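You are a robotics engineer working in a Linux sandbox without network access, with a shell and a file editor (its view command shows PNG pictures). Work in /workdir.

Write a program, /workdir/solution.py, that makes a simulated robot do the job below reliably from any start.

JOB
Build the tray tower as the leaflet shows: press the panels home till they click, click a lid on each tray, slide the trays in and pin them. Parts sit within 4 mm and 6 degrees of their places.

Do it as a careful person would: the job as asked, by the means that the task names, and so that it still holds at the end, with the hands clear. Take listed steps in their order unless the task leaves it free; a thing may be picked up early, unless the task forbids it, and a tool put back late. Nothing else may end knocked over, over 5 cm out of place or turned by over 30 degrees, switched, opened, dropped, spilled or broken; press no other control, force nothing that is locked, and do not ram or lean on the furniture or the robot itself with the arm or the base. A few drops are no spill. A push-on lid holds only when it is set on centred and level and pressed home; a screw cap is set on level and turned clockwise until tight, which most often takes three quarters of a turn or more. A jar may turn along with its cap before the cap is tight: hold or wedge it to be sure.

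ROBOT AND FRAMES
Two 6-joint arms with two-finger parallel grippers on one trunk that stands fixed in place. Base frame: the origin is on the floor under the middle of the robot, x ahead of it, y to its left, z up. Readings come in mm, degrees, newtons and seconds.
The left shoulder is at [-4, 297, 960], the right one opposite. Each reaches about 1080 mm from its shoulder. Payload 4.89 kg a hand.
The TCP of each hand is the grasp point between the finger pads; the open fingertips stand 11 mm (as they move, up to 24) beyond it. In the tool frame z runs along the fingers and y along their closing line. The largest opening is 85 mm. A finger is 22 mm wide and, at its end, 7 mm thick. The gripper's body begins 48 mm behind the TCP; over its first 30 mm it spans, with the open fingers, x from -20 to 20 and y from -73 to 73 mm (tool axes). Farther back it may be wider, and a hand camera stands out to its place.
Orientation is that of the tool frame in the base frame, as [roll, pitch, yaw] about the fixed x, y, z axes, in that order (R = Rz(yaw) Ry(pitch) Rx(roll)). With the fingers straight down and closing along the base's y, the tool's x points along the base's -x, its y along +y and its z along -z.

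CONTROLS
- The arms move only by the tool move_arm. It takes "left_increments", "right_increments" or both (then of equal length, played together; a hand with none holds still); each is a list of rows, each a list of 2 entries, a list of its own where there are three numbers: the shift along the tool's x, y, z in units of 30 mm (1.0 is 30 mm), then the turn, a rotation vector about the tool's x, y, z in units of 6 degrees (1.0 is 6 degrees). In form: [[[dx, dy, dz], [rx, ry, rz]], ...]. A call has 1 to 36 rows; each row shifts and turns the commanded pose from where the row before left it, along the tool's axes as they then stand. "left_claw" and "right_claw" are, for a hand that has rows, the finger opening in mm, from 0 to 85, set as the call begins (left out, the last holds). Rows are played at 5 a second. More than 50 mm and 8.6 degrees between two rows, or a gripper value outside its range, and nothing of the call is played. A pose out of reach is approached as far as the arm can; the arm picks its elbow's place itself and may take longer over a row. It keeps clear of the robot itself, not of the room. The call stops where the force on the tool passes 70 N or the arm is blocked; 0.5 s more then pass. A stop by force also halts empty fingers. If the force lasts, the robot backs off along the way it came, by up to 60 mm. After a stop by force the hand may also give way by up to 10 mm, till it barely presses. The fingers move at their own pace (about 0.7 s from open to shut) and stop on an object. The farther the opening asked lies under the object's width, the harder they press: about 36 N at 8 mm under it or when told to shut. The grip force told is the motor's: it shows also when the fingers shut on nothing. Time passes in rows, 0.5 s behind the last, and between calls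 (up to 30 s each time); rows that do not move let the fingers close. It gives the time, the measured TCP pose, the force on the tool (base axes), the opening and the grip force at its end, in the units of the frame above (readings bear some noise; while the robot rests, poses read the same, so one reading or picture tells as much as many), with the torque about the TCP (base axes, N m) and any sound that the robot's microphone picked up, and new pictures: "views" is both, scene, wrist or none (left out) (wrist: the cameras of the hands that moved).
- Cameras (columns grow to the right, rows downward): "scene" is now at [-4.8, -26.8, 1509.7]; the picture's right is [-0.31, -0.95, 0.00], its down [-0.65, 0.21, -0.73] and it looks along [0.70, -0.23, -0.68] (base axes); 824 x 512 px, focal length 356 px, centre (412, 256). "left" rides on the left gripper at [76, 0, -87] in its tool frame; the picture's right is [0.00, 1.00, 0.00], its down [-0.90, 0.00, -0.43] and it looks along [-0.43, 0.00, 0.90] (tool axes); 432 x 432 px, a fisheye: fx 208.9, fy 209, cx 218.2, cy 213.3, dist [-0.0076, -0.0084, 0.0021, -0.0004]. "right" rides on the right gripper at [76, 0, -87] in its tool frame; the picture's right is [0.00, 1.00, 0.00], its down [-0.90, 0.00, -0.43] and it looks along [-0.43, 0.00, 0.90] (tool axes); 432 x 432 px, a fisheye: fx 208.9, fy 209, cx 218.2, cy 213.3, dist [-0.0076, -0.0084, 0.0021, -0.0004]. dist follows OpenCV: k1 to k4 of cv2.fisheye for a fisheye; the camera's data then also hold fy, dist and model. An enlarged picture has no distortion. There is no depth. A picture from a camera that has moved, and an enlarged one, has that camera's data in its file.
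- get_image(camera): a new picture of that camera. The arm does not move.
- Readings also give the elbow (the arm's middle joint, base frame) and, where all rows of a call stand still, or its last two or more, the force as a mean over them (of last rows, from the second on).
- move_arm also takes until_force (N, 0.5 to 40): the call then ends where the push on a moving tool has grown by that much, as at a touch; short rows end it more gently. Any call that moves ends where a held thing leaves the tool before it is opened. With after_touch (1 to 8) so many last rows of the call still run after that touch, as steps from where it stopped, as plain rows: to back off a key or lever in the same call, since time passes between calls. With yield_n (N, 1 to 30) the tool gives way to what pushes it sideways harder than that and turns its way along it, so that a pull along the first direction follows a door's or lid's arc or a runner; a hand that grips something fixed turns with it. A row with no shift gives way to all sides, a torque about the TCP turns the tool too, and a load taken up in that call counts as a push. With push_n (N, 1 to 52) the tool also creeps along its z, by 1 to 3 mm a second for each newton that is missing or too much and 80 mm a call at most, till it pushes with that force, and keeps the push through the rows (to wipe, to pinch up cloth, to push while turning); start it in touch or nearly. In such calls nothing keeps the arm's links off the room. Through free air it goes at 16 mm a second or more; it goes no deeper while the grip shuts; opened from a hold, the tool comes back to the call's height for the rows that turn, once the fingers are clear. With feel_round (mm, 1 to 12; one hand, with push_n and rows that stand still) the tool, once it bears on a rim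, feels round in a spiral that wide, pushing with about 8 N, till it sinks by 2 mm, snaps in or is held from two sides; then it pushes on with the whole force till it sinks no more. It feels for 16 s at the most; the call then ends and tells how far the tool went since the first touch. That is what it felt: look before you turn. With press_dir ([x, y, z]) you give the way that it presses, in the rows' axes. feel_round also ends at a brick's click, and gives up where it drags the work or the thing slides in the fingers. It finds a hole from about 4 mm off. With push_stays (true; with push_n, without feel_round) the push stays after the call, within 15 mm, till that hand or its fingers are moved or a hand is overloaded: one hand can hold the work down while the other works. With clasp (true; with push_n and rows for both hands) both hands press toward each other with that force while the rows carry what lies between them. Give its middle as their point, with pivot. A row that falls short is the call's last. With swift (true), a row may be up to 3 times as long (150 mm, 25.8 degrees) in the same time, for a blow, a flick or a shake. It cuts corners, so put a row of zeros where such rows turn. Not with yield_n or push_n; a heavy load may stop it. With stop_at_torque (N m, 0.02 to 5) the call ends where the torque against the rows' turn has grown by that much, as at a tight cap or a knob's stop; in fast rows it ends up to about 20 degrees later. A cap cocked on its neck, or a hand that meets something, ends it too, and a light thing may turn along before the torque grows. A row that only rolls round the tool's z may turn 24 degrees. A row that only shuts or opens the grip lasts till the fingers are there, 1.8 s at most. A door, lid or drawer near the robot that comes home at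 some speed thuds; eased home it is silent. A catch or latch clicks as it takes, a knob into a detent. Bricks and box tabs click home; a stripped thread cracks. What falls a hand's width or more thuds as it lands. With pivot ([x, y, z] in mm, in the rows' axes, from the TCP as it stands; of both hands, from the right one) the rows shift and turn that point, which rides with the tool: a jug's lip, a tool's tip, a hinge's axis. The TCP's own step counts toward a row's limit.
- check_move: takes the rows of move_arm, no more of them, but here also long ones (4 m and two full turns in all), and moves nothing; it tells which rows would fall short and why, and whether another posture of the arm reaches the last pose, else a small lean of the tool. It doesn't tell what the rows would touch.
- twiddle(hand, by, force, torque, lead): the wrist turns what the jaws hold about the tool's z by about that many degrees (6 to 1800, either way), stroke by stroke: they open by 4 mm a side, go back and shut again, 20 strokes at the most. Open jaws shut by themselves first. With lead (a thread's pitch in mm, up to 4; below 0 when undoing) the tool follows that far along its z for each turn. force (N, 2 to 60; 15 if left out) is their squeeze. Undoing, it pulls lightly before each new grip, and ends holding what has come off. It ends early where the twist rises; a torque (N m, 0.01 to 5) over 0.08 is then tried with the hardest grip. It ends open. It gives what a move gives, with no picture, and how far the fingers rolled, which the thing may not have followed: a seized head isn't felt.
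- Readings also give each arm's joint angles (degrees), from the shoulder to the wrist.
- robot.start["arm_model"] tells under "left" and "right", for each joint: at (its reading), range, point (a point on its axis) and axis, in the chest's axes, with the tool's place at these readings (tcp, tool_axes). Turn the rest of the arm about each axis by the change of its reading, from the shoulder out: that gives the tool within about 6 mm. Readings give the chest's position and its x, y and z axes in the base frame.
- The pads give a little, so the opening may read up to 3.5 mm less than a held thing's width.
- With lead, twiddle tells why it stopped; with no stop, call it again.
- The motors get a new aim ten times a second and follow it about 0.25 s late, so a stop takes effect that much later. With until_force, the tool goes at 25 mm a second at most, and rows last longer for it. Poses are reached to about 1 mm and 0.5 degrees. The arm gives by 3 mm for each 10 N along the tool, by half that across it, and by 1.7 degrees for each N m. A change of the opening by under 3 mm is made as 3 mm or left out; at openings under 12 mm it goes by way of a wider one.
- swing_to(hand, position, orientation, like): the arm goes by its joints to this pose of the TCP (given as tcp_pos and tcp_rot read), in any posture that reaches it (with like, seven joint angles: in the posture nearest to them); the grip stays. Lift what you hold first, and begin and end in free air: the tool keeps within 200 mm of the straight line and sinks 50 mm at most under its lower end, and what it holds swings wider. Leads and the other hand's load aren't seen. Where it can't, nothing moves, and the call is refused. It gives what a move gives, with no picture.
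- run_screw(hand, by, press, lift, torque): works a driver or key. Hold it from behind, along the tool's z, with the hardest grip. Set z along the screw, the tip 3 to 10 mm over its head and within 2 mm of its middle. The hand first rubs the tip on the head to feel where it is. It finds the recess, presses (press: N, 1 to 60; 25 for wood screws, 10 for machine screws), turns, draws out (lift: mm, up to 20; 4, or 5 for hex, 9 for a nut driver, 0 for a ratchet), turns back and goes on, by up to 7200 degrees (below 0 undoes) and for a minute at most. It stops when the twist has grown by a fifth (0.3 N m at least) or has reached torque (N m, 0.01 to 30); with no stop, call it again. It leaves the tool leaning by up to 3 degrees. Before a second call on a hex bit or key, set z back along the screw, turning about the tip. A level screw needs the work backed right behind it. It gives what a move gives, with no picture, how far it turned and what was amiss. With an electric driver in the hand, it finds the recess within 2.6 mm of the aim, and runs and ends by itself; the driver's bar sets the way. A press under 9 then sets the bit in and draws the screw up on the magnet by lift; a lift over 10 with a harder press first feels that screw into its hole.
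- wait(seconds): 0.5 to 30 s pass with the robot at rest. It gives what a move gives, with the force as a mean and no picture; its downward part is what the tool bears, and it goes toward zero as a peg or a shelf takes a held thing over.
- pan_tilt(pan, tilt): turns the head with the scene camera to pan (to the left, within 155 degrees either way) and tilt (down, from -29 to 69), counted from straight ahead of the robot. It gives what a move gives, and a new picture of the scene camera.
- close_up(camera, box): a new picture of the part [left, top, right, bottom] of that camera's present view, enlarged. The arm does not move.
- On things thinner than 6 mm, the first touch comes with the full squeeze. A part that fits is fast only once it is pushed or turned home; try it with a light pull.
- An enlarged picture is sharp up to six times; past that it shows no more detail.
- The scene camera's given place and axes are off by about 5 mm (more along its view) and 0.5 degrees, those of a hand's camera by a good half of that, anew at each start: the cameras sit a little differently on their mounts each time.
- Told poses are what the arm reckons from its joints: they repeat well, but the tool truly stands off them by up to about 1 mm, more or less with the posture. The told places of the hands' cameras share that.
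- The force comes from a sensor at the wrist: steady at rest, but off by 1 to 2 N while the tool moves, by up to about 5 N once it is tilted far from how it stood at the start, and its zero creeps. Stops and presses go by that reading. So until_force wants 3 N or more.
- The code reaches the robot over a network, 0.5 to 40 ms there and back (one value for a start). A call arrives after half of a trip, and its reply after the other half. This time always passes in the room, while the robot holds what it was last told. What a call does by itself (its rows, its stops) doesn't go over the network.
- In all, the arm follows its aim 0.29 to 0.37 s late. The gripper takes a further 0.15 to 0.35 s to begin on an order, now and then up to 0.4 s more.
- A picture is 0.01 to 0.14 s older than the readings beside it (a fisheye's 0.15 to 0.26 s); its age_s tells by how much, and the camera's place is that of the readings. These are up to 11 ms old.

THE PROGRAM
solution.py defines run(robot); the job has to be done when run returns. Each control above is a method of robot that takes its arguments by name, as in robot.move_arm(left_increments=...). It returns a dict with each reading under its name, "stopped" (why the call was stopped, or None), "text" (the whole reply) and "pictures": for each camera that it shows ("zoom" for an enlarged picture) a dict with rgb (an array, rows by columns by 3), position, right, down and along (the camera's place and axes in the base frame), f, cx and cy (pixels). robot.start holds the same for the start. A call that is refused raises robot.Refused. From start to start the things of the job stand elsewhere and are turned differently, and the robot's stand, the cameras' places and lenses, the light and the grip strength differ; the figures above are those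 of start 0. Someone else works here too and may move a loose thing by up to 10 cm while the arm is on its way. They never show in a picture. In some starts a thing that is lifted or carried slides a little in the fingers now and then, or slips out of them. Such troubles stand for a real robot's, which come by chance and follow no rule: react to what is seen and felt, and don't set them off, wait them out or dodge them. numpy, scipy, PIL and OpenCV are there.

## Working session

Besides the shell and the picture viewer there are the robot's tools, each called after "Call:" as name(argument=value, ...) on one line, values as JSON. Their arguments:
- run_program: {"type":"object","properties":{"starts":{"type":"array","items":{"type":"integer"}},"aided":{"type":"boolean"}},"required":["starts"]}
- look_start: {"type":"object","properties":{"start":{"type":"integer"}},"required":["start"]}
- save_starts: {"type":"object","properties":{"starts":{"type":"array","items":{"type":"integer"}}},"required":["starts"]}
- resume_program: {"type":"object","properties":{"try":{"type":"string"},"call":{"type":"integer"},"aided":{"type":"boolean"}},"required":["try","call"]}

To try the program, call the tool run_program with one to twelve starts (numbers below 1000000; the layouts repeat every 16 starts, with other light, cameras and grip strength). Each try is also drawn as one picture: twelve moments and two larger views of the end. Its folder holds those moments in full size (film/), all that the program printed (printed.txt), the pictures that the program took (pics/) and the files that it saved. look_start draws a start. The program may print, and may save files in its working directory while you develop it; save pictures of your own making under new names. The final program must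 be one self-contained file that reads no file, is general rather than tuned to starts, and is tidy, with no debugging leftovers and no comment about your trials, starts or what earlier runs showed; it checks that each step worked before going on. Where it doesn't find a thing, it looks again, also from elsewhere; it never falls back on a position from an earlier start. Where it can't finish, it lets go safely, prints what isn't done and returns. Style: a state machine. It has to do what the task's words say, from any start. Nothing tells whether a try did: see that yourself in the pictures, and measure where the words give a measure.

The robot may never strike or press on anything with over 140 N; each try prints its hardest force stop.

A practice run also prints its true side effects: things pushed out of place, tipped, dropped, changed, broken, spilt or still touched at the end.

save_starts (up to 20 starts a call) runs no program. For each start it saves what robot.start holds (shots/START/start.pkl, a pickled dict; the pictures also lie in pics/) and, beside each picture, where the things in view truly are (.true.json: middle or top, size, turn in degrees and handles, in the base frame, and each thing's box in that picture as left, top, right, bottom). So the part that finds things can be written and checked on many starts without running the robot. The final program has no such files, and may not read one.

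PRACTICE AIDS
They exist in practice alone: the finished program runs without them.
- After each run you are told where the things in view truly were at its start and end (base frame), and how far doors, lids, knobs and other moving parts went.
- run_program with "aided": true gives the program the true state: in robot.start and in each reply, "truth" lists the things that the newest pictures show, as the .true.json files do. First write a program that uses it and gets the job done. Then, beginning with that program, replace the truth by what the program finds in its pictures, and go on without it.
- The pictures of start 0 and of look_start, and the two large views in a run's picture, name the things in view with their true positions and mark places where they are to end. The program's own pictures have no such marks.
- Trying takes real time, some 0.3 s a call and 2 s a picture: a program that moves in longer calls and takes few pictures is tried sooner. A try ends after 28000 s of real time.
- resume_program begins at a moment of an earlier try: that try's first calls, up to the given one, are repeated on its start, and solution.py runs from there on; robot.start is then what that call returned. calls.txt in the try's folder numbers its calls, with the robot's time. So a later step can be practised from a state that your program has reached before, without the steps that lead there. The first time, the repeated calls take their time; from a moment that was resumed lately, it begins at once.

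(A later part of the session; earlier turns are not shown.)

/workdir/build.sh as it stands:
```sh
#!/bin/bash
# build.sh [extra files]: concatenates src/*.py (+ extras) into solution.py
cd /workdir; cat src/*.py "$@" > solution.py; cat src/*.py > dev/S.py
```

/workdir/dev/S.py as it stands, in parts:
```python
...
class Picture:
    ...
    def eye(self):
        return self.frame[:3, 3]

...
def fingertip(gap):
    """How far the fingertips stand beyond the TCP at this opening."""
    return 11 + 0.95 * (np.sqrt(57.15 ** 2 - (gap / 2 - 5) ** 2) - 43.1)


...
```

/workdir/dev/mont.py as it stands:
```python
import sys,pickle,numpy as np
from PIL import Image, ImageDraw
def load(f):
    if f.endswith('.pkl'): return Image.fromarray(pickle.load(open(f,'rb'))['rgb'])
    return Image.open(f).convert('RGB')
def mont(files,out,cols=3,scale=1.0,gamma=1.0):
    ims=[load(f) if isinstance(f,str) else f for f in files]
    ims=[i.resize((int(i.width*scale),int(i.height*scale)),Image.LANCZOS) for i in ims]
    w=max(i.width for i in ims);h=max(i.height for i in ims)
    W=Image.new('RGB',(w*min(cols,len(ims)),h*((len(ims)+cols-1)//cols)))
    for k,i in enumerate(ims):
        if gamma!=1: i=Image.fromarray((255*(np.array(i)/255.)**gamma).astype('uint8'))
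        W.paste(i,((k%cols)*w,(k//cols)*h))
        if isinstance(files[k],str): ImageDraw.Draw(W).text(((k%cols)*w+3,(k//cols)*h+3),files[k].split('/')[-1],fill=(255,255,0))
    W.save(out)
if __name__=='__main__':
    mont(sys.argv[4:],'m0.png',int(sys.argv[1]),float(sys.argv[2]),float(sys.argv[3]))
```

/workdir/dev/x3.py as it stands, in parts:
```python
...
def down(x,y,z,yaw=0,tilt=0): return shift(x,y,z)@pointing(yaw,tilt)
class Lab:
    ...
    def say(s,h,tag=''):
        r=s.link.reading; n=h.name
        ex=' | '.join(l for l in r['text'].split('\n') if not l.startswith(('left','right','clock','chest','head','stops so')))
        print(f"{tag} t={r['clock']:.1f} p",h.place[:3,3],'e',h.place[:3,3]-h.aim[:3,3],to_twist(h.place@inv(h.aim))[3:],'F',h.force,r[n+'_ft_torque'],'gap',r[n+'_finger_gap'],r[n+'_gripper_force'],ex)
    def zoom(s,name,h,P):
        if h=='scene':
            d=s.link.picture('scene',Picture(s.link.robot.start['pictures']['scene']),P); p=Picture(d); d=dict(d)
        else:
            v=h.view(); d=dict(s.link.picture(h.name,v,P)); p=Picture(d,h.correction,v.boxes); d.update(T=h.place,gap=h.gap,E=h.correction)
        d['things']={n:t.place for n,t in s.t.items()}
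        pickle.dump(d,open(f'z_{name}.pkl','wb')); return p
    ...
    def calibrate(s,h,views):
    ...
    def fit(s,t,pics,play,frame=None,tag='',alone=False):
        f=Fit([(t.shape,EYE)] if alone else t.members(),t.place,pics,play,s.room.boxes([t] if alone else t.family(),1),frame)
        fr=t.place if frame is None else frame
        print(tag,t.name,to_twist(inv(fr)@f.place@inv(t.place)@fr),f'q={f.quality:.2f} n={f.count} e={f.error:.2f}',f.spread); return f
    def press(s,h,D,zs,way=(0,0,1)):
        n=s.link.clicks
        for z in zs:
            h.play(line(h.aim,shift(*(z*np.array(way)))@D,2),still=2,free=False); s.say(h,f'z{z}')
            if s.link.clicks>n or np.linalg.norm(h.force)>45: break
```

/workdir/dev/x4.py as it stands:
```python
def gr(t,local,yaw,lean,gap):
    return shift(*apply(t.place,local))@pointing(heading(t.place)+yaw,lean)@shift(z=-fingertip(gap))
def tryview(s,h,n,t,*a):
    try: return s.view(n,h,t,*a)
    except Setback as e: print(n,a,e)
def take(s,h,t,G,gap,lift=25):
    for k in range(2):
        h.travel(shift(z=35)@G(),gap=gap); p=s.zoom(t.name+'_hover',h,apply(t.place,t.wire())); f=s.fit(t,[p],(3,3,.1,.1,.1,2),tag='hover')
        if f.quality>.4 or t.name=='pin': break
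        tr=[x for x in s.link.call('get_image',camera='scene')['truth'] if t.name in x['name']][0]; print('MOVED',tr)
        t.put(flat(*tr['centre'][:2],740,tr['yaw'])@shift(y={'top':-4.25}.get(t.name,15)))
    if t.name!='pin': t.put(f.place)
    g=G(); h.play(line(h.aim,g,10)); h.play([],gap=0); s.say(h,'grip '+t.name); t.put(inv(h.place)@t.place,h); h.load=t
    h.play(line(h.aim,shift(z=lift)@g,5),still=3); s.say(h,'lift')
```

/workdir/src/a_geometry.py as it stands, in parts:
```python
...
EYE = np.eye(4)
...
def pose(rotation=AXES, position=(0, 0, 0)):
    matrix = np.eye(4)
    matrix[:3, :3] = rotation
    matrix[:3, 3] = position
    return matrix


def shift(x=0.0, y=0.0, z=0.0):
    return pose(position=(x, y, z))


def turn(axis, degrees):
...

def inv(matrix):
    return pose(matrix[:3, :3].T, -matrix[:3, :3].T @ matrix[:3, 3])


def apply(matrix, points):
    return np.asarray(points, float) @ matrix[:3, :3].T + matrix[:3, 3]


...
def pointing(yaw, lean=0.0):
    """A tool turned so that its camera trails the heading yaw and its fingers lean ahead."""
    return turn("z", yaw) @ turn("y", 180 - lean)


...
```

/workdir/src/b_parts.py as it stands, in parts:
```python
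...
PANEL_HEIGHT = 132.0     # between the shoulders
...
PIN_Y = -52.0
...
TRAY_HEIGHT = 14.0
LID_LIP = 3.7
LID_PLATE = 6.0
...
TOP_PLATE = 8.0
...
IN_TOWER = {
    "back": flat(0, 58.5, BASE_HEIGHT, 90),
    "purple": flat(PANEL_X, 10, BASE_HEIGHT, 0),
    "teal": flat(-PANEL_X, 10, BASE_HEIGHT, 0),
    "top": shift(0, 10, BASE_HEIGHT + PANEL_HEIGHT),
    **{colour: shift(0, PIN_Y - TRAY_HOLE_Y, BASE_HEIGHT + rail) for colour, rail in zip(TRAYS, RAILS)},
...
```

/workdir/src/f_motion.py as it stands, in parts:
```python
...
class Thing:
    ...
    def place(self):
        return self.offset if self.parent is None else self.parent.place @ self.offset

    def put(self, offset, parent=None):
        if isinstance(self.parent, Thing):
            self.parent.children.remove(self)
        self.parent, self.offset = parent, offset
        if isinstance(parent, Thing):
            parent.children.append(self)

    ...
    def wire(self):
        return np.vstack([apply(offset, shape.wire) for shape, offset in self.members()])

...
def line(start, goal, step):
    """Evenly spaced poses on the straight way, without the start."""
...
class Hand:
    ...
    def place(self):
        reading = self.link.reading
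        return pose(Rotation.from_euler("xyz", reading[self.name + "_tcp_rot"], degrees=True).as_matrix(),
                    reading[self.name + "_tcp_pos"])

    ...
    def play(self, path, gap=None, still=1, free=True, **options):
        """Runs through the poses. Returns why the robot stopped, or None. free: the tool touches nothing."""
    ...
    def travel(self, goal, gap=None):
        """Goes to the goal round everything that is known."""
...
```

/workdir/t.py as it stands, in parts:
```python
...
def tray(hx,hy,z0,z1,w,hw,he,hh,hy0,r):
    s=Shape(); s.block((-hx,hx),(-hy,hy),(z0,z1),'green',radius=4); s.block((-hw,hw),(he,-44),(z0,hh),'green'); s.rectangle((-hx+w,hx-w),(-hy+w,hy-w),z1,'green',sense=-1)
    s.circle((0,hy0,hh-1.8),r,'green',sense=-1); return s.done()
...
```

View /workdir/m0.png

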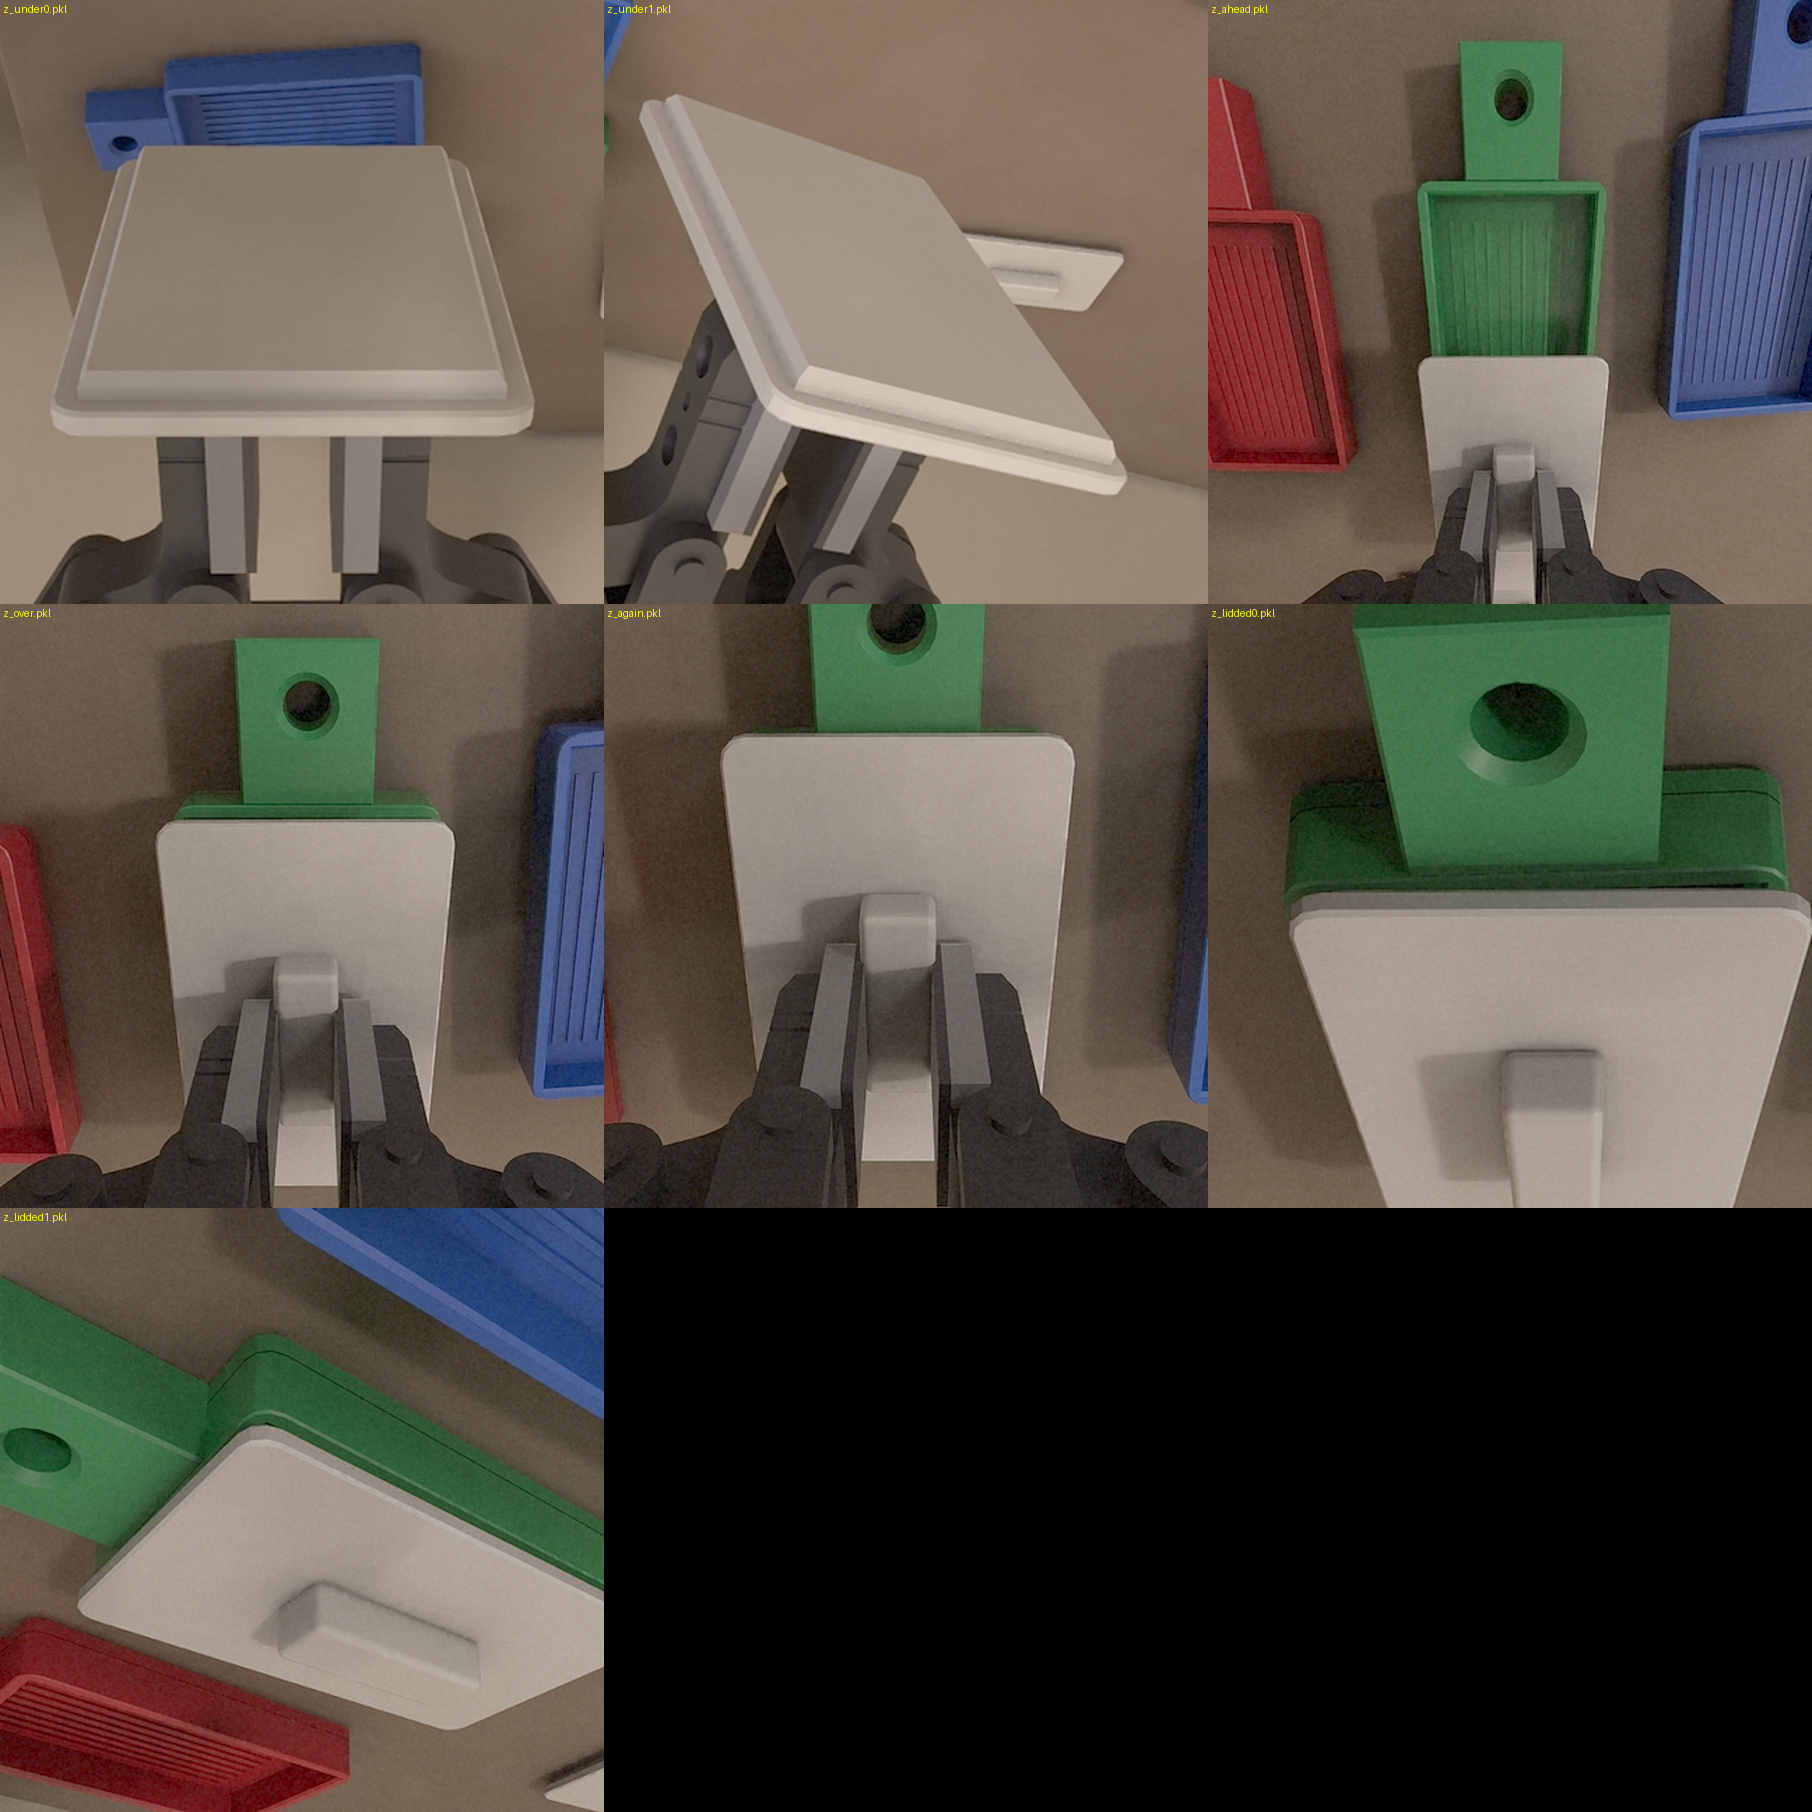

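```bash
cd /workdir && python3 - <<'E'
import pickle,numpy as np
for n in ('over','again'):
    d=pickle.load(open(f'runs/009_start2/z_{n}.pkl','rb')); R=d['things']['lid1'][:3,:3]; print(n,np.abs(R.T@R-np.eye(3)).max())
p='/workdir/src/a_geometry.py'; s=open(p).read()
s=s.replace('''def inv(matrix):
    return pose(matrix[:3, :3].T, -matrix[:3, :3].T @ matrix[:3, 3])
''','''inv = np.linalg.inv


def squared(matrix):
    """The same pose, rid of rounding errors."""
    return pose(Rotation.from_matrix(matrix[:3, :3]).as_matrix(), matrix[:3, 3])
''')
open(p,'w').write(s)
p='/workdir/src/f_motion.py'; s=open(p).read()
s=s.replace("self.parent, self.offset = parent, offset","self.parent, self.offset = parent, None if offset is None else squared(offset)")
open(p,'w').write(s)
p='/workdir/src/b_parts.py'; s=open(p).read()
s=s.replace('LID_LIP = 3.7','LID_LIP = 3.8')
open(p,'w').write(s)
E
cat > dev/e7.py <<'E'
def run(robot):
    s=Lab(robot); h=s.R; base=s.t['base']
    s.L.travel(down(420,590,1150))
    s.calibrate(h,[(10,10,240),(10,40,240),(70,30,240),(-45,30,240)])
    def rebase(tag):
        p=s.zoom(tag,h,np.r_[apply(base.place,base.wire())]); f=s.fit(base,[p],(3,3,.3,.1,.1,1),tag=tag,alone=True); base.put(f.place)
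    def both(t,target,tag):
        p=s.zoom(tag,h,np.r_[apply(target.place,target.wire()),apply(t.place,t.wire())])
        f=s.fit(t,[p],(3,1,.5,.5,3,.5),h.place,'held')
        if f.quality>.7: t.put(inv(h.place)@f.place,h)
        target.put(s.fit(target,[p],(3,3,.3,.1,.1,1),tag=tag).place)
    for n,yaw,lean in (('back',90,10),('purple',90,10),('teal',90,20)):
        t=s.t[n]
        take(s,h,t,lambda: gr(t,(0,0,PANEL_HEIGHT-20),yaw,lean,6),30)
        D=base.place@IN_TOWER[n]@inv(t.offset)
        h.travel(base.place@shift(y=-14*(n!='back'),z=20)@inv(base.place)@D)
        h.play(line(h.aim,shift(z=15)@D,4)); s.press(h,D,(2,-8,-11,-14,-17))
        h.play([D],free=False); h.play([],gap=25); h.load=None; t.put(IN_TOWER[n],base); h.play(line(h.aim,shift(z=50)@D,20)); rebase(n+'_in')
    t=s.t['top']
    take(s,h,t,lambda:gr(t,(0,0,TOP_PLATE+3),90,0,14),35)
    dest=lambda:base.place@IN_TOWER['top']@inv(t.offset)
    h.travel(shift(z=20)@dest()); both(t,base,'top_over'); D=dest()
    s.press(h,D,(10,7,5,3,1,-2,-5,-8,-11,-14,-17,-20,-23,-26))
    for z in (0,2,4,6,9,12): h.play([shift(z=z)@D],still=3,free=False); s.say(h,f'rest{z}')
    p=s.zoom('top_lifted',h,apply(base.place,base.wire())); s.fit(base,[p],(3,3,10,1,1,1),tag='lifted')
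    for z in (6,0): h.play([shift(z=z)@D],still=3,free=False); s.say(h,f'rest{z}')
    h.play([],gap=35); h.load=None; t.put(IN_TOWER['top'],base); h.play(line(h.aim,shift(z=50)@D,20))
    tryview(s,h,'shut',s.t['purple'],7,55,280); rebase('shut1')
    for lid,n,ly in (('lid1','green',90),('lid0','blue',-90)):
        t=s.t[lid]; tray=s.t[n]
        take(s,h,t,lambda:gr(t,(0,0,LID_PLATE+1.5),ly,0,12),30)
        F=EYE if ly==90 else turn('z',180)
        dest=lambda:tray.place@shift(z=14-LID_LIP)@F@inv(t.offset)
        h.travel(shift(z=12)@dest()); both(t,tray,n+'_lidover'); D=dest()
        s.press(h,D,(6,2,0,-2,-5,-8,-11,-14,-17,-20,-23))
        for z in (0,): h.play([shift(z=z)@D],still=3,free=False); s.say(h,f'rest{z}')
        h.play([],gap=30); h.load=None; t.put(shift(z=14-LID_LIP),tray); h.play(line(h.aim,shift(z=40)@D,20))
        take(s,h,tray,lambda:gr(tray,(0,-59,7.5),90,30,26),40)
        slot=IN_TOWER['green' if n=='green' else 'yellow']; dest=lambda:base.place@slot@inv(tray.offset); Y=base.place[:3,1]
        h.travel(shift(*(-105*Y+(0,0,2)))@dest()); both(tray,base,n+'_front'); D=dest()
        for y in (-92,-85,-75,-60,-40,-20,-10,-5,-2,0,2,4,6):
            h.play(line(h.aim,shift(*(y*Y+(0,0,1)))@D,4),still=2,free=False); s.say(h,f'y{y}')
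            if np.linalg.norm(h.force)>7: break
        h.play([D],still=2,free=False); s.say(h,'home'); h.play([],gap=36); h.load=None; tray.put(slot,base); h.play(line(h.aim,shift(*(-60*Y))@D,20)); rebase(n+'_in')
    t=s.t['pin']; ps=[tryview(s,h,f'pin{i}',t,*v) for i,v in enumerate([(45,60,220),(90,45,220),(10,45,220)])]
    b=s.t['block']; b.put(s.fit(b,[p for p in ps if p],(5,5,.1,.1,.1,2),alone=True).place)
    take(s,h,t,lambda:shift(*apply(t.place,(0,0,140-14)))@pointing(7,0)@shift(z=-fingertip(18)),35,55)
    s.zoom('pin_held',h,apply(t.place,t.wire()))
    D=shift(*apply(base.place,(0,PIN_Y,5)))@pose(t.place[:3,:3])@inv(t.offset)
    h.travel(shift(z=70)@D); s.zoom('pin_over',h,np.r_[apply(base.place,base.wire()),apply(t.place,t.wire())])
    s.press(h,D,(64,60,55,45,32,28,24,18,14,10,6,3,0,-2,-4,-6))
    h.play([D],free=False); h.play([],gap=35); h.load=None; t.put(shift(0,PIN_Y,5),base); h.play(line(h.aim,shift(z=50)@D,20))
    for i,v in enumerate([(7,65,280),(50,60,280)]): tryview(s,h,f'end{i}',s.t['purple'],*v)
E
sed -i "s/if f.quality>.4 or t.name=='pin': break/if f.quality>.4 or t.name=='pin' or t.name in PANELS: break/" dev/x4.py
./build.sh dev/x3.py dev/x4.py dev/e7.py
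```

```text
over 2.1471713296250527e-13
again 0.9605612462880069
```

Call:
run_program(starts=[2], aided=true)

```text
start 2: the program crashed; ended at 220 s after 122 calls; force stops 0; side effects: none; picture: runs/010_start2/film.png
truly, at the start (base frame, mm): tower base middle [773.0, -150.0, 749.0], turned -83.0 degrees; green drill tray middle [601.0, -421.0, 747.0], turned -89.0 degrees; yellow drill tray middle [574.0, -188.0, 747.0], turned 65.0 degrees; red drill tray middle [609.0, -510.0, 747.0], turned -91.0 degrees; blue drill tray middle [585.0, -344.0, 747.0], turned -84.0 degrees; locking pin middle [576.0, 125.0, 815.0], turned -109.0 degrees; teal tower side middle [764.0, 157.0, 822.0], turned -76.0 degrees; tower back middle [785.0, 77.0, 822.0], turned -76.0 degrees; purple tower side middle [805.0, -3.0, 822.0], turned -76.0 degrees; tower top middle [633.0, 22.0, 754.0], turned 93.0 degrees; tray lid middle [753.0, -429.0, 747.0], turned 8.0 degrees; tray lid middle [822.0, -302.0, 747.0], turned -106.0 degrees; tray lid middle [885.0, -514.0, 747.0], turned -180.0 degrees; tray lid middle [874.0, -405.0, 747.0], turned 108.0 degrees; pin block middle [576.0, 125.0, 762.0], turned -109.0 degrees; panel rack middle [785.0, 77.0, 749.0], turned -76.0 degrees
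truly, at the end (base frame, mm): tower base middle [776.0, -149.0, 749.0], turned -83.0 degrees; green drill tray middle [766.0, -150.0, 769.0], turned -83.0 degrees; yellow drill tray middle [574.0, -188.0, 747.0], turned 65.0 degrees; red drill tray middle [609.0, -510.0, 747.0], turned -91.0 degrees; blue drill tray middle [585.0, -344.0, 747.0], turned -84.0 degrees; locking pin middle [576.0, 125.0, 815.0], turned -109.0 degrees; teal tower side middle [783.0, -120.0, 822.0], turned -83.0 degrees; tower back middle [834.0, -142.0, 822.0], turned -83.0 degrees; purple tower side middle [789.0, -176.0, 822.0], turned -83.0 degrees; tower top middle [790.0, -147.0, 904.0], turned -83.0 degrees; tray lid middle [753.0, -429.0, 747.0], turned 8.0 degrees; tray lid middle [781.0, -148.0, 781.0], turned -83.0 degrees; tray lid middle [885.0, -514.0, 747.0], turned -180.0 degrees; tray lid middle [874.0, -405.0, 747.0], turned 108.0 degrees; panel rack middle [785.0, 77.0, 749.0], turned -76.0 degrees; pin block middle [576.0, 125.0, 762.0], turned -109.0 degrees
gap 25.9 41.1 
y-75 t=200.3 p [ 639.8 -164.8  793.1] e [-0.23  0.31  0.31] [0.16 0.29 0.17] F [ 0.1  0.2 -0.7] [-0.19, 0.06, -0.15] gap 25.9 40.9 
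y-60 t=202.2 p [ 654.6 -162.7  793.2] e [-0.33  0.74  0.41] [0.16 0.29 0.27] F [ 0.   0.  -0.4] [-0.13, 0.09, -0.08] gap 25.9 40.6 
y-40 t=204.2 p [ 674. -161.  793.] e [-0.81  0.2   0.2 ] [0.17 0.19 0.27] F [-0.4  0.2  0.2] [-0.14, 0.0, -0.09] gap 25.9 40.9 
y-20 t=206.4 p [ 694.3 -158.8  793.5] e [-0.38  0.17  0.7 ] [ 0.03 -0.13  0.17] F [ 0.3  0.5 -0.3] [-0.14, 0.12, -0.07] gap 25.9 40.9 
y-10 t=208.1 p [ 704.3 -157.9  793.2] e [-0.32 -0.05  0.4 ] [ 0.03 -0.13  0.17] F [-0.2  0.6 -0.7] [-0.14, 0.03, -0.07] gap 25.9 40.6 
y-5 t=209.5 p [ 708.7 -156.9  793.8] e [-0.89  0.39  1.  ] [ 0.02 -0.03  0.17] F [-0.3  0.1 -0.5] [-0.16, 0.07, -0.11] gap 25.9 40.3 
y-2 t=210.7 p [ 712.2 -156.5  793.8] e [-0.37  0.46  1.  ] [ 0.03 -0.13  0.17] F [ 0.3  0.3 -0.6] [-0.16, 0.09, -0.08] gap 25.9 40.3 
y0 t=211.9 p [ 714.4 -155.9  793.5] e [-0.16  0.83  0.7 ] [ 0.03 -0.13  0.07] F [ 0.6 -0.5 -0.7] [-0.12, 0.07, -0.13] gap 25.9 40.8 
y2 t=213.2 p [ 716.1 -156.1  793.2] e [-0.44  0.41  0.4 ] [ 0.03 -0.13  0.17] F [-0.1  0.4 -0.4] [-0.12, 0.07, -0.05] gap 25.9 41.1 
y4 t=214.4 p [ 718.2 -155.6  793.1] e [-0.33  0.69  0.3 ] [ 0.02 -0.03  0.17] F [-1.6  0.1 -0.2] [-0.12, 0.14, -0.06] gap 25.9 40.8 
y6 t=215.6 p [ 719.9 -156.   793.9] e [-0.62  0.06  1.1 ] [ 0.02 -0.03  0.17] F [-1.5  0.5 -0.3] [-0.11, 0.08, -0.02] gap 25.9 40.6 
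home t=216.8 p [ 713.7 -156.5  792.3] e [-0.86  0.23  0.5 ] [ 0.03 -0.13  0.17] F [ 0.4  0.7 -0.9] [-0.15, 0.11, -0.06] gap 25.9 40.1 
green_in base [-0.76  3.13 -0.03  0.    0.   -0.03] q=0.92 n=56 e=0.15 [0.53 0.38 0.19 0.1  0.1  0.48]
Traceback (most recent call last):
  File "solution.py", line 1037, in run
    take(s,h,t,lambda:gr(t,(0,0,LID_PLATE+1.5),ly,0,12),30)
    ~~~~^^^^^^^^^^^^^^^^^^^^^^^^^^^^^^^^^^^^^^^^^^^^^^^^^^^
  File "solution.py", line 1000, in take
    h.travel(shift(z=35)@G(),gap=gap); p=s.zoom(t.name+'_hover',h,apply(t.place,t.wire())); f=s.fit(t,[p],(3,3,.1,.1,.1,2),tag='hover')
    ~~~~~~~~^^^^^^^^^^^^^^^^^^^^^^^^^
  File "solution.py", line 888, in travel
    raise Setback(f"the {self.name} hand finds no clear way")
<run_path>.Setback: the right hand finds no clear way
```

```bash
cd /workdir && cut -c1-190 runs/010_start2/printed.txt | grep -n "" | sed -n '1,78p' | grep -v "^[0-9]*:\(z2 \|lift\)"; python3 dev/mont.py 4 1.1 0.65 runs/010_start2/z_{top_hover,top_over,top_lifted,shut,green_lidover,green_hover,green_front,green_in}.pkl
```

```text
1:cal right [ 1.76  0.83 -0.4   0.03 -0.1   0.15  0.72  0.03  0.45 -0.42] [0.22 0.38 0.36 0.1  0.26 0.04]
2:hover back [-0.02  0.73  0.   -0.   -0.03  0.26] q=0.88 n=133 e=0.48 [0.3  0.3  0.1  0.1  0.04 0.48]
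3:grip back t=29.5 p [786.4  73.5 893. ] e [ 0.34 -0.08 -0.51] [ 0.06  0.07 -0.02] F [-0.8 -0.4  0.5] [0.03, -0.1, -0.03] gap 6.1 39.2 
6:z-8 t=43.0 p [ 832.2 -148.1  893.3] e [-0.11  0.28  7.85] [ 0.01 -0.13 -0.04] F [-2.7  1.4 13.9] [-0.07, 0.02, -0.06] gap 6.1 39.4 heard: snap
7:back_in base [ 0.61  0.24  0.1  -0.02 -0.06 -0.09] q=1.00 n=363 e=0.34 [0.06 0.07 0.14 0.09 0.08 0.06]
8:hover purple [ 0.25  0.8   0.01 -0.01  0.03  0.4 ] q=0.93 n=229 e=0.27 [0.08 0.29 0.1  0.1  0.04 0.05]
9:grip purple t=54.3 p [802.8  -6.5 894. ] e [0.26 0.06 0.03] [-0. -0.  0.] F [0.2 0.3 0.3] [-0.08, 0.05, -0.01] gap 6.1 39.4 
12:z-8 t=67.8 p [ 783.7 -181.4  894.1] e [ 0.53 -0.22  7.53] [ 0.01 -0.11  0.3 ] F [-3.  -1.4 13.9] [0.0, 0.2, -0.01] gap 6.1 39.6 heard: snap
13:purple_in base [-0.63 -0.08  0.09  0.03 -0.    0.  ] q=1.00 n=268 e=0.23 [0.06 0.06 0.18 0.09 0.1  0.07]
14:hover teal [ 0.51 -0.16  0.01  0.   -0.08  0.39] q=0.81 n=218 e=0.54 [0.1  0.33 0.1  0.1  0.05 0.06]
15:grip teal t=78.4 p [756.4 157.3 892.5] e [ 0.06  0.14 -0.2 ] [-0.01  0.05 -0.05] F [ 0.  -0.2 -0.2] [-0.04, 0.02, 0.0] gap 6.1 40.0 
18:z-8 t=90.2 p [ 771.8 -119.9  892.6] e [ 0.26 -0.63  7.51] [ 0.01 -0.19 -0.1 ] F [-2.5 -1.3 13.5] [-0.08, 0.25, -0.01] gap 6.1 40.1 heard: snap
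19:teal_in base [-0.09 -0.46  0.04 -0.    0.    0.02] q=1.00 n=177 e=0.10 [0.09 0.06 0.21 0.09 0.1  0.08]
20:hover top [-0.62 -0.46  0.09  0.09  0.01 -0.15] q=0.70 n=191 e=0.77 [0.05 0.05 0.09 0.09 0.1  0.1 ]
21:grip top t=106.7 p [636.6  21.1 776.1] e [-0.65 -0.3   0.39] [ 0.06 -0.02  0.14] F [-0.4  0.2  0.7] [-0.11, -0.08, -0.03] gap 14.1 40.6 
23:held top [ 0.76  0.7  -1.16  0.08  0.01 -0.27] q=0.93 n=168 e=0.41 [0.09 0.24 0.12 0.36 0.18 0.13]
24:top_over base [ 0.06  0.13 -0.02 -0.02 -0.01  0.03] q=0.97 n=300 e=0.47 [0.11 0.08 0.25 0.05 0.06 0.13]
25:z10 t=120.5 p [ 784.7 -149.1  935.9] e [-0.17  0.2   0.4 ] [-0.15  0.3  -0.12] F [-0.3 -0.6  0.3] [0.08, -0.04, 0.0] gap 14.1 40.8 
26:z7 t=121.9 p [ 784.6 -149.1  932.6] e [-0.27  0.2   0.1 ] [-0.15  0.3  -0.12] F [ 0.2 -0.1  0. ] [0.01, 0.0, 0.01] gap 14.1 40.6 
27:z5 t=123.1 p [ 784.8 -149.1  930.4] e [-0.07  0.2  -0.1 ] [-0.25  0.29 -0.12] F [ 0.5 -0.2 -0.2] [-0.02, 0.03, 0.01] gap 14.1 40.8 
28:z3 t=124.3 p [ 785.  -149.   928.3] e [ 0.13  0.3  -0.2 ] [-0.15  0.3  -0.12] F [ 0.2 -0.5 -0.2] [0.06, 0.0, 0.0] gap 14.1 40.9 
29:z1 t=125.5 p [ 784.8 -149.2  927.4] e [-0.07  0.1   0.9 ] [-0.12  0.1  -0.12] F [-0.4 -0.4  2.5] [0.04, -0.1, -0.01] gap 14.1 40.8 
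30:z-2 t=127.0 p [ 784.8 -149.2  927.2] e [-0.07  0.1   3.7 ] [-0.   -0.09 -0.12] F [-0.9 -0.7  8.3] [0.05, -0.04, -0.01] gap 14.1 40.2 
31:z-5 t=128.4 p [ 784.8 -149.3  927.1] e [-0.07  0.    6.6 ] [-0.   -0.09 -0.12] F [-1.6 -0.9 12. ] [0.03, 0.0, -0.01] gap 14.1 40.8 
32:z-8 t=129.8 p [ 784.8 -149.3  927.1] e [-0.07  0.    9.6 ] [ 0.01 -0.19 -0.02] F [-2.6 -1.2 17.7] [0.03, 0.05, 0.0] gap 14.1 41.1 
33:z-11 t=131.2 p [ 784.8 -149.3  927. ] e [-0.07  0.   12.5 ] [ 0.01 -0.19 -0.02] F [-3.5 -1.3 23.3] [0.0, 0.1, 0.01] gap 14.1 40.9 
34:z-14 t=132.7 p [ 784.6 -149.6  926.2] e [-0.27 -0.3  14.7 ] [-0.09 -0.2  -0.02] F [-4.9 -2.  28. ] [-0.05, 0.16, 0.01] gap 14.1 40.6 heard: snap
35:rest0 t=134.1 p [ 784.7 -149.7  926.3] e [-0.17 -0.4   0.8 ] [-0.09 -0.2  -0.02] F [0.5 0.  3.4] [0.02, -0.16, 0.0] gap 14.1 40.5 
36:rest2 t=135.5 p [ 784.9 -149.7  926.3] e [ 0.03 -0.4  -1.2 ] [-0.1  -0.1  -0.02] F [-0.2  0.1 -2. ] [0.0, -0.17, 0.0] gap 14.1 41.0 
37:rest4 t=137.0 p [ 784.8 -149.6  927.7] e [-0.07 -0.3  -1.8 ] [-0.11 -0.   -0.12] F [ 0.2  0.  -5.4] [-0.01, -0.02, -0.02] gap 14.1 40.8 
38:rest6 t=138.4 p [ 785.4 -148.6  929.8] e [ 0.53  0.7  -1.7 ] [-0.11 -0.   -0.12] F [-0.2 -0.1 -6. ] [0.0, -0.07, 0.0] gap 14.1 40.5 
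39:rest9 t=139.8 p [ 785.4 -148.7  932.6] e [ 0.53  0.6  -1.9 ] [-0.11 -0.   -0.12] F [ 0.  -0.1 -6.3] [-0.01, -0.03, -0.02] gap 14.1 40.9 
40:rest12 t=141.2 p [ 784.8 -148.6  935.6] e [-0.07  0.7  -1.9 ] [-0.11 -0.   -0.12] F [-0.1  0.  -5.9] [-0.01, -0.04, 0.0] gap 14.1 41.0 
42:rest6 t=142.8 p [ 784.8 -149.3  931.5] e [-0.07  0.    0.  ] [-0.11 -0.   -0.12] F [ 0.2  0.  -5.7] [-0.02, 0.0, 0.0] gap 14.1 41.0 
43:rest0 t=144.2 p [ 784.8 -149.5  926.4] e [-0.07 -0.2   0.9 ] [-0.   -0.09 -0.12] F [-1.1  0.  -3.2] [0.0, -0.13, 0.0] gap 14.1 40.7 
44:shut1 base [-0.14 -0.38 -0.05  0.01  0.   -0.12] q=1.00 n=199 e=0.45 [0.08 0.16 0.19 0.09 0.09 0.09]
45:hover lid1 [ 0.01 -0.06  0.08  0.04 -0.   -0.46] q=1.00 n=69 e=0.48 [0.07 0.06 0.09 0.08 0.1  0.15]
46:grip lid1 t=156.9 p [ 821.8 -301.8  772.4] e [-0.08  0.11  0.29] [ 0.08 -0.14  0.03] F [-0.5 -0.1  0.3] [0.0, -0.09, -0.01] gap 12.0 41.0 
48:held lid1 [-0.21  0.64 -0.36 -0.   -0.13 -0.09] q=1.00 n=57 e=0.22 [0.11 0.25 0.17 0.45 0.22 0.17]
49:green_lidover green [ 0.43  0.58  0.06 -0.01  0.   -0.46] q=0.94 n=61 e=0.37 [0.3  0.06 0.26 0.1  0.1  0.28]
50:z6 t=173.4 p [ 616.  -421.7  789. ] e [-0.22 -0.05  0.78] [ 0.2   0.12 -0.01] F [ 0.  -0.4  0.8] [0.03, -0.01, 0.0] gap 12.0 40.9 
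52:z0 t=176.0 p [ 616.2 -421.6  784.5] e [-0.02  0.05  2.28] [ 0.1   0.02 -0.01] F [-0.5 -0.1  4.5] [-0.03, -0.12, 0.0] gap 12.0 40.9 
53:z-2 t=177.3 p [ 616.5 -421.6  784.4] e [0.28 0.05 4.18] [ 0.   -0.08 -0.01] F [-0.8  0.1  7.8] [-0.03, -0.06, 0.0] gap 12.0 40.6 
54:z-5 t=178.7 p [ 616.8 -421.5  784.2] e [0.58 0.15 6.98] [ 0.   -0.08 -0.01] F [-3.9  0.2 15.6] [0.0, -0.06, 0.02] gap 12.0 40.6 
55:z-8 t=180.1 p [ 616.4 -421.4  783.4] e [0.18 0.25 9.18] [ 0.   -0.18 -0.01] F [-4.6  0.4 20.3] [0.01, 0.01, 0.01] gap 12.0 40.4 heard: snap
56:rest0 t=181.6 p [ 616.5 -421.4  783.5] e [0.28 0.25 1.28] [ 0.1  -0.08 -0.01] F [ 0.1 -0.2  1.2] [-0.03, -0.05, -0.01] gap 12.0 40.8 
57:hover green [-0.01  2.66  0.02  0.01 -0.   -0.05] q=0.55 n=85 e=0.32 [0.06 0.29 0.09 0.08 0.09 0.06]
58:grip green t=189.3 p [ 548.4 -422.   768.8] e [ 0.03 -0.15  0.34] [-0.1  -0.06 -0.05] F [0.5 0.3 1.2] [-0.12, 0.05, -0.06] gap 25.9 41.4 
60:held green [ 0.93 -0.42 -0.01  0.03 -0.83 -0.04] q=0.86 n=28 e=0.21 [0.28 0.23 0.5  0.44 0.15 0.43]
61:green_front base [-0.26  1.21  0.02 -0.   -0.    0.12] q=0.75 n=92 e=0.29 [0.28 1.5  0.19 0.1  0.1  0.37]
62:y-92 t=197.3 p [ 623.  -167.1  792.9] e [-0.13 -0.09  0.11] [0.16 0.29 0.27] F [ 0.1  0.6 -0.8] [-0.14, 0.06, -0.07] gap 25.9 40.9 
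63:y-85 t=198.7 p [ 629.3 -166.1  793.7] e [-0.79  0.13  0.91] [0.15 0.39 0.27] F [-1.6 -0.1 -1.2] [-0.17, 0.1, -0.07] gap 25.9 41.1 
64:y-75 t=200.3 p [ 639.8 -164.8  793.1] e [-0.23  0.31  0.31] [0.16 0.29 0.17] F [ 0.1  0.2 -0.7] [-0.19, 0.06, -0.15] gap 25.9 40.9 
65:y-60 t=202.2 p [ 654.6 -162.7  793.2] e [-0.33  0.74  0.41] [0.16 0.29 0.27] F [ 0.   0.  -0.4] [-0.13, 0.09, -0.08] gap 25.9 40.6 
66:y-40 t=204.2 p [ 674. -161.  793.] e [-0.81  0.2   0.2 ] [0.17 0.19 0.27] F [-0.4  0.2  0.2] [-0.14, 0.0, -0.09] gap 25.9 40.9 
67:y-20 t=206.4 p [ 694.3 -158.8  793.5] e [-0.38  0.17  0.7 ] [ 0.03 -0.13  0.17] F [ 0.3  0.5 -0.3] [-0.14, 0.12, -0.07] gap 25.9 40.9 
68:y-10 t=208.1 p [ 704.3 -157.9  793.2] e [-0.32 -0.05  0.4 ] [ 0.03 -0.13  0.17] F [-0.2  0.6 -0.7] [-0.14, 0.03, -0.07] gap 25.9 40.6 
69:y-5 t=209.5 p [ 708.7 -156.9  793.8] e [-0.89  0.39  1.  ] [ 0.02 -0.03  0.17] F [-0.3  0.1 -0.5] [-0.16, 0.07, -0.11] gap 25.9 40.3 
70:y-2 t=210.7 p [ 712.2 -156.5  793.8] e [-0.37  0.46  1.  ] [ 0.03 -0.13  0.17] F [ 0.3  0.3 -0.6] [-0.16, 0.09, -0.08] gap 25.9 40.3 
71:y0 t=211.9 p [ 714.4 -155.9  793.5] e [-0.16  0.83  0.7 ] [ 0.03 -0.13  0.07] F [ 0.6 -0.5 -0.7] [-0.12, 0.07, -0.13] gap 25.9 40.8 
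72:y2 t=213.2 p [ 716.1 -156.1  793.2] e [-0.44  0.41  0.4 ] [ 0.03 -0.13  0.17] F [-0.1  0.4 -0.4] [-0.12, 0.07, -0.05] gap 25.9 41.1 
73:y4 t=214.4 p [ 718.2 -155.6  793.1] e [-0.33  0.69  0.3 ] [ 0.02 -0.03  0.17] F [-1.6  0.1 -0.2] [-0.12, 0.14, -0.06] gap 25.9 40.8 
74:y6 t=215.6 p [ 719.9 -156.   793.9] e [-0.62  0.06  1.1 ] [ 0.02 -0.03  0.17] F [-1.5  0.5 -0.3] [-0.11, 0.08, -0.02] gap 25.9 40.6 
75:home t=216.8 p [ 713.7 -156.5  792.3] e [-0.86  0.23  0.5 ] [ 0.03 -0.13  0.17] F [ 0.4  0.7 -0.9] [-0.15, 0.11, -0.06] gap 25.9 40.1 
76:green_in base [-0.76  3.13 -0.03  0.    0.   -0.03] q=0.92 n=56 e=0.15 [0.53 0.38 0.19 0.1  0.1  0.48]
77:Traceback (most recent call last):
78:  File "<frozen runpy>", line 203, in _run_module_as_main
```

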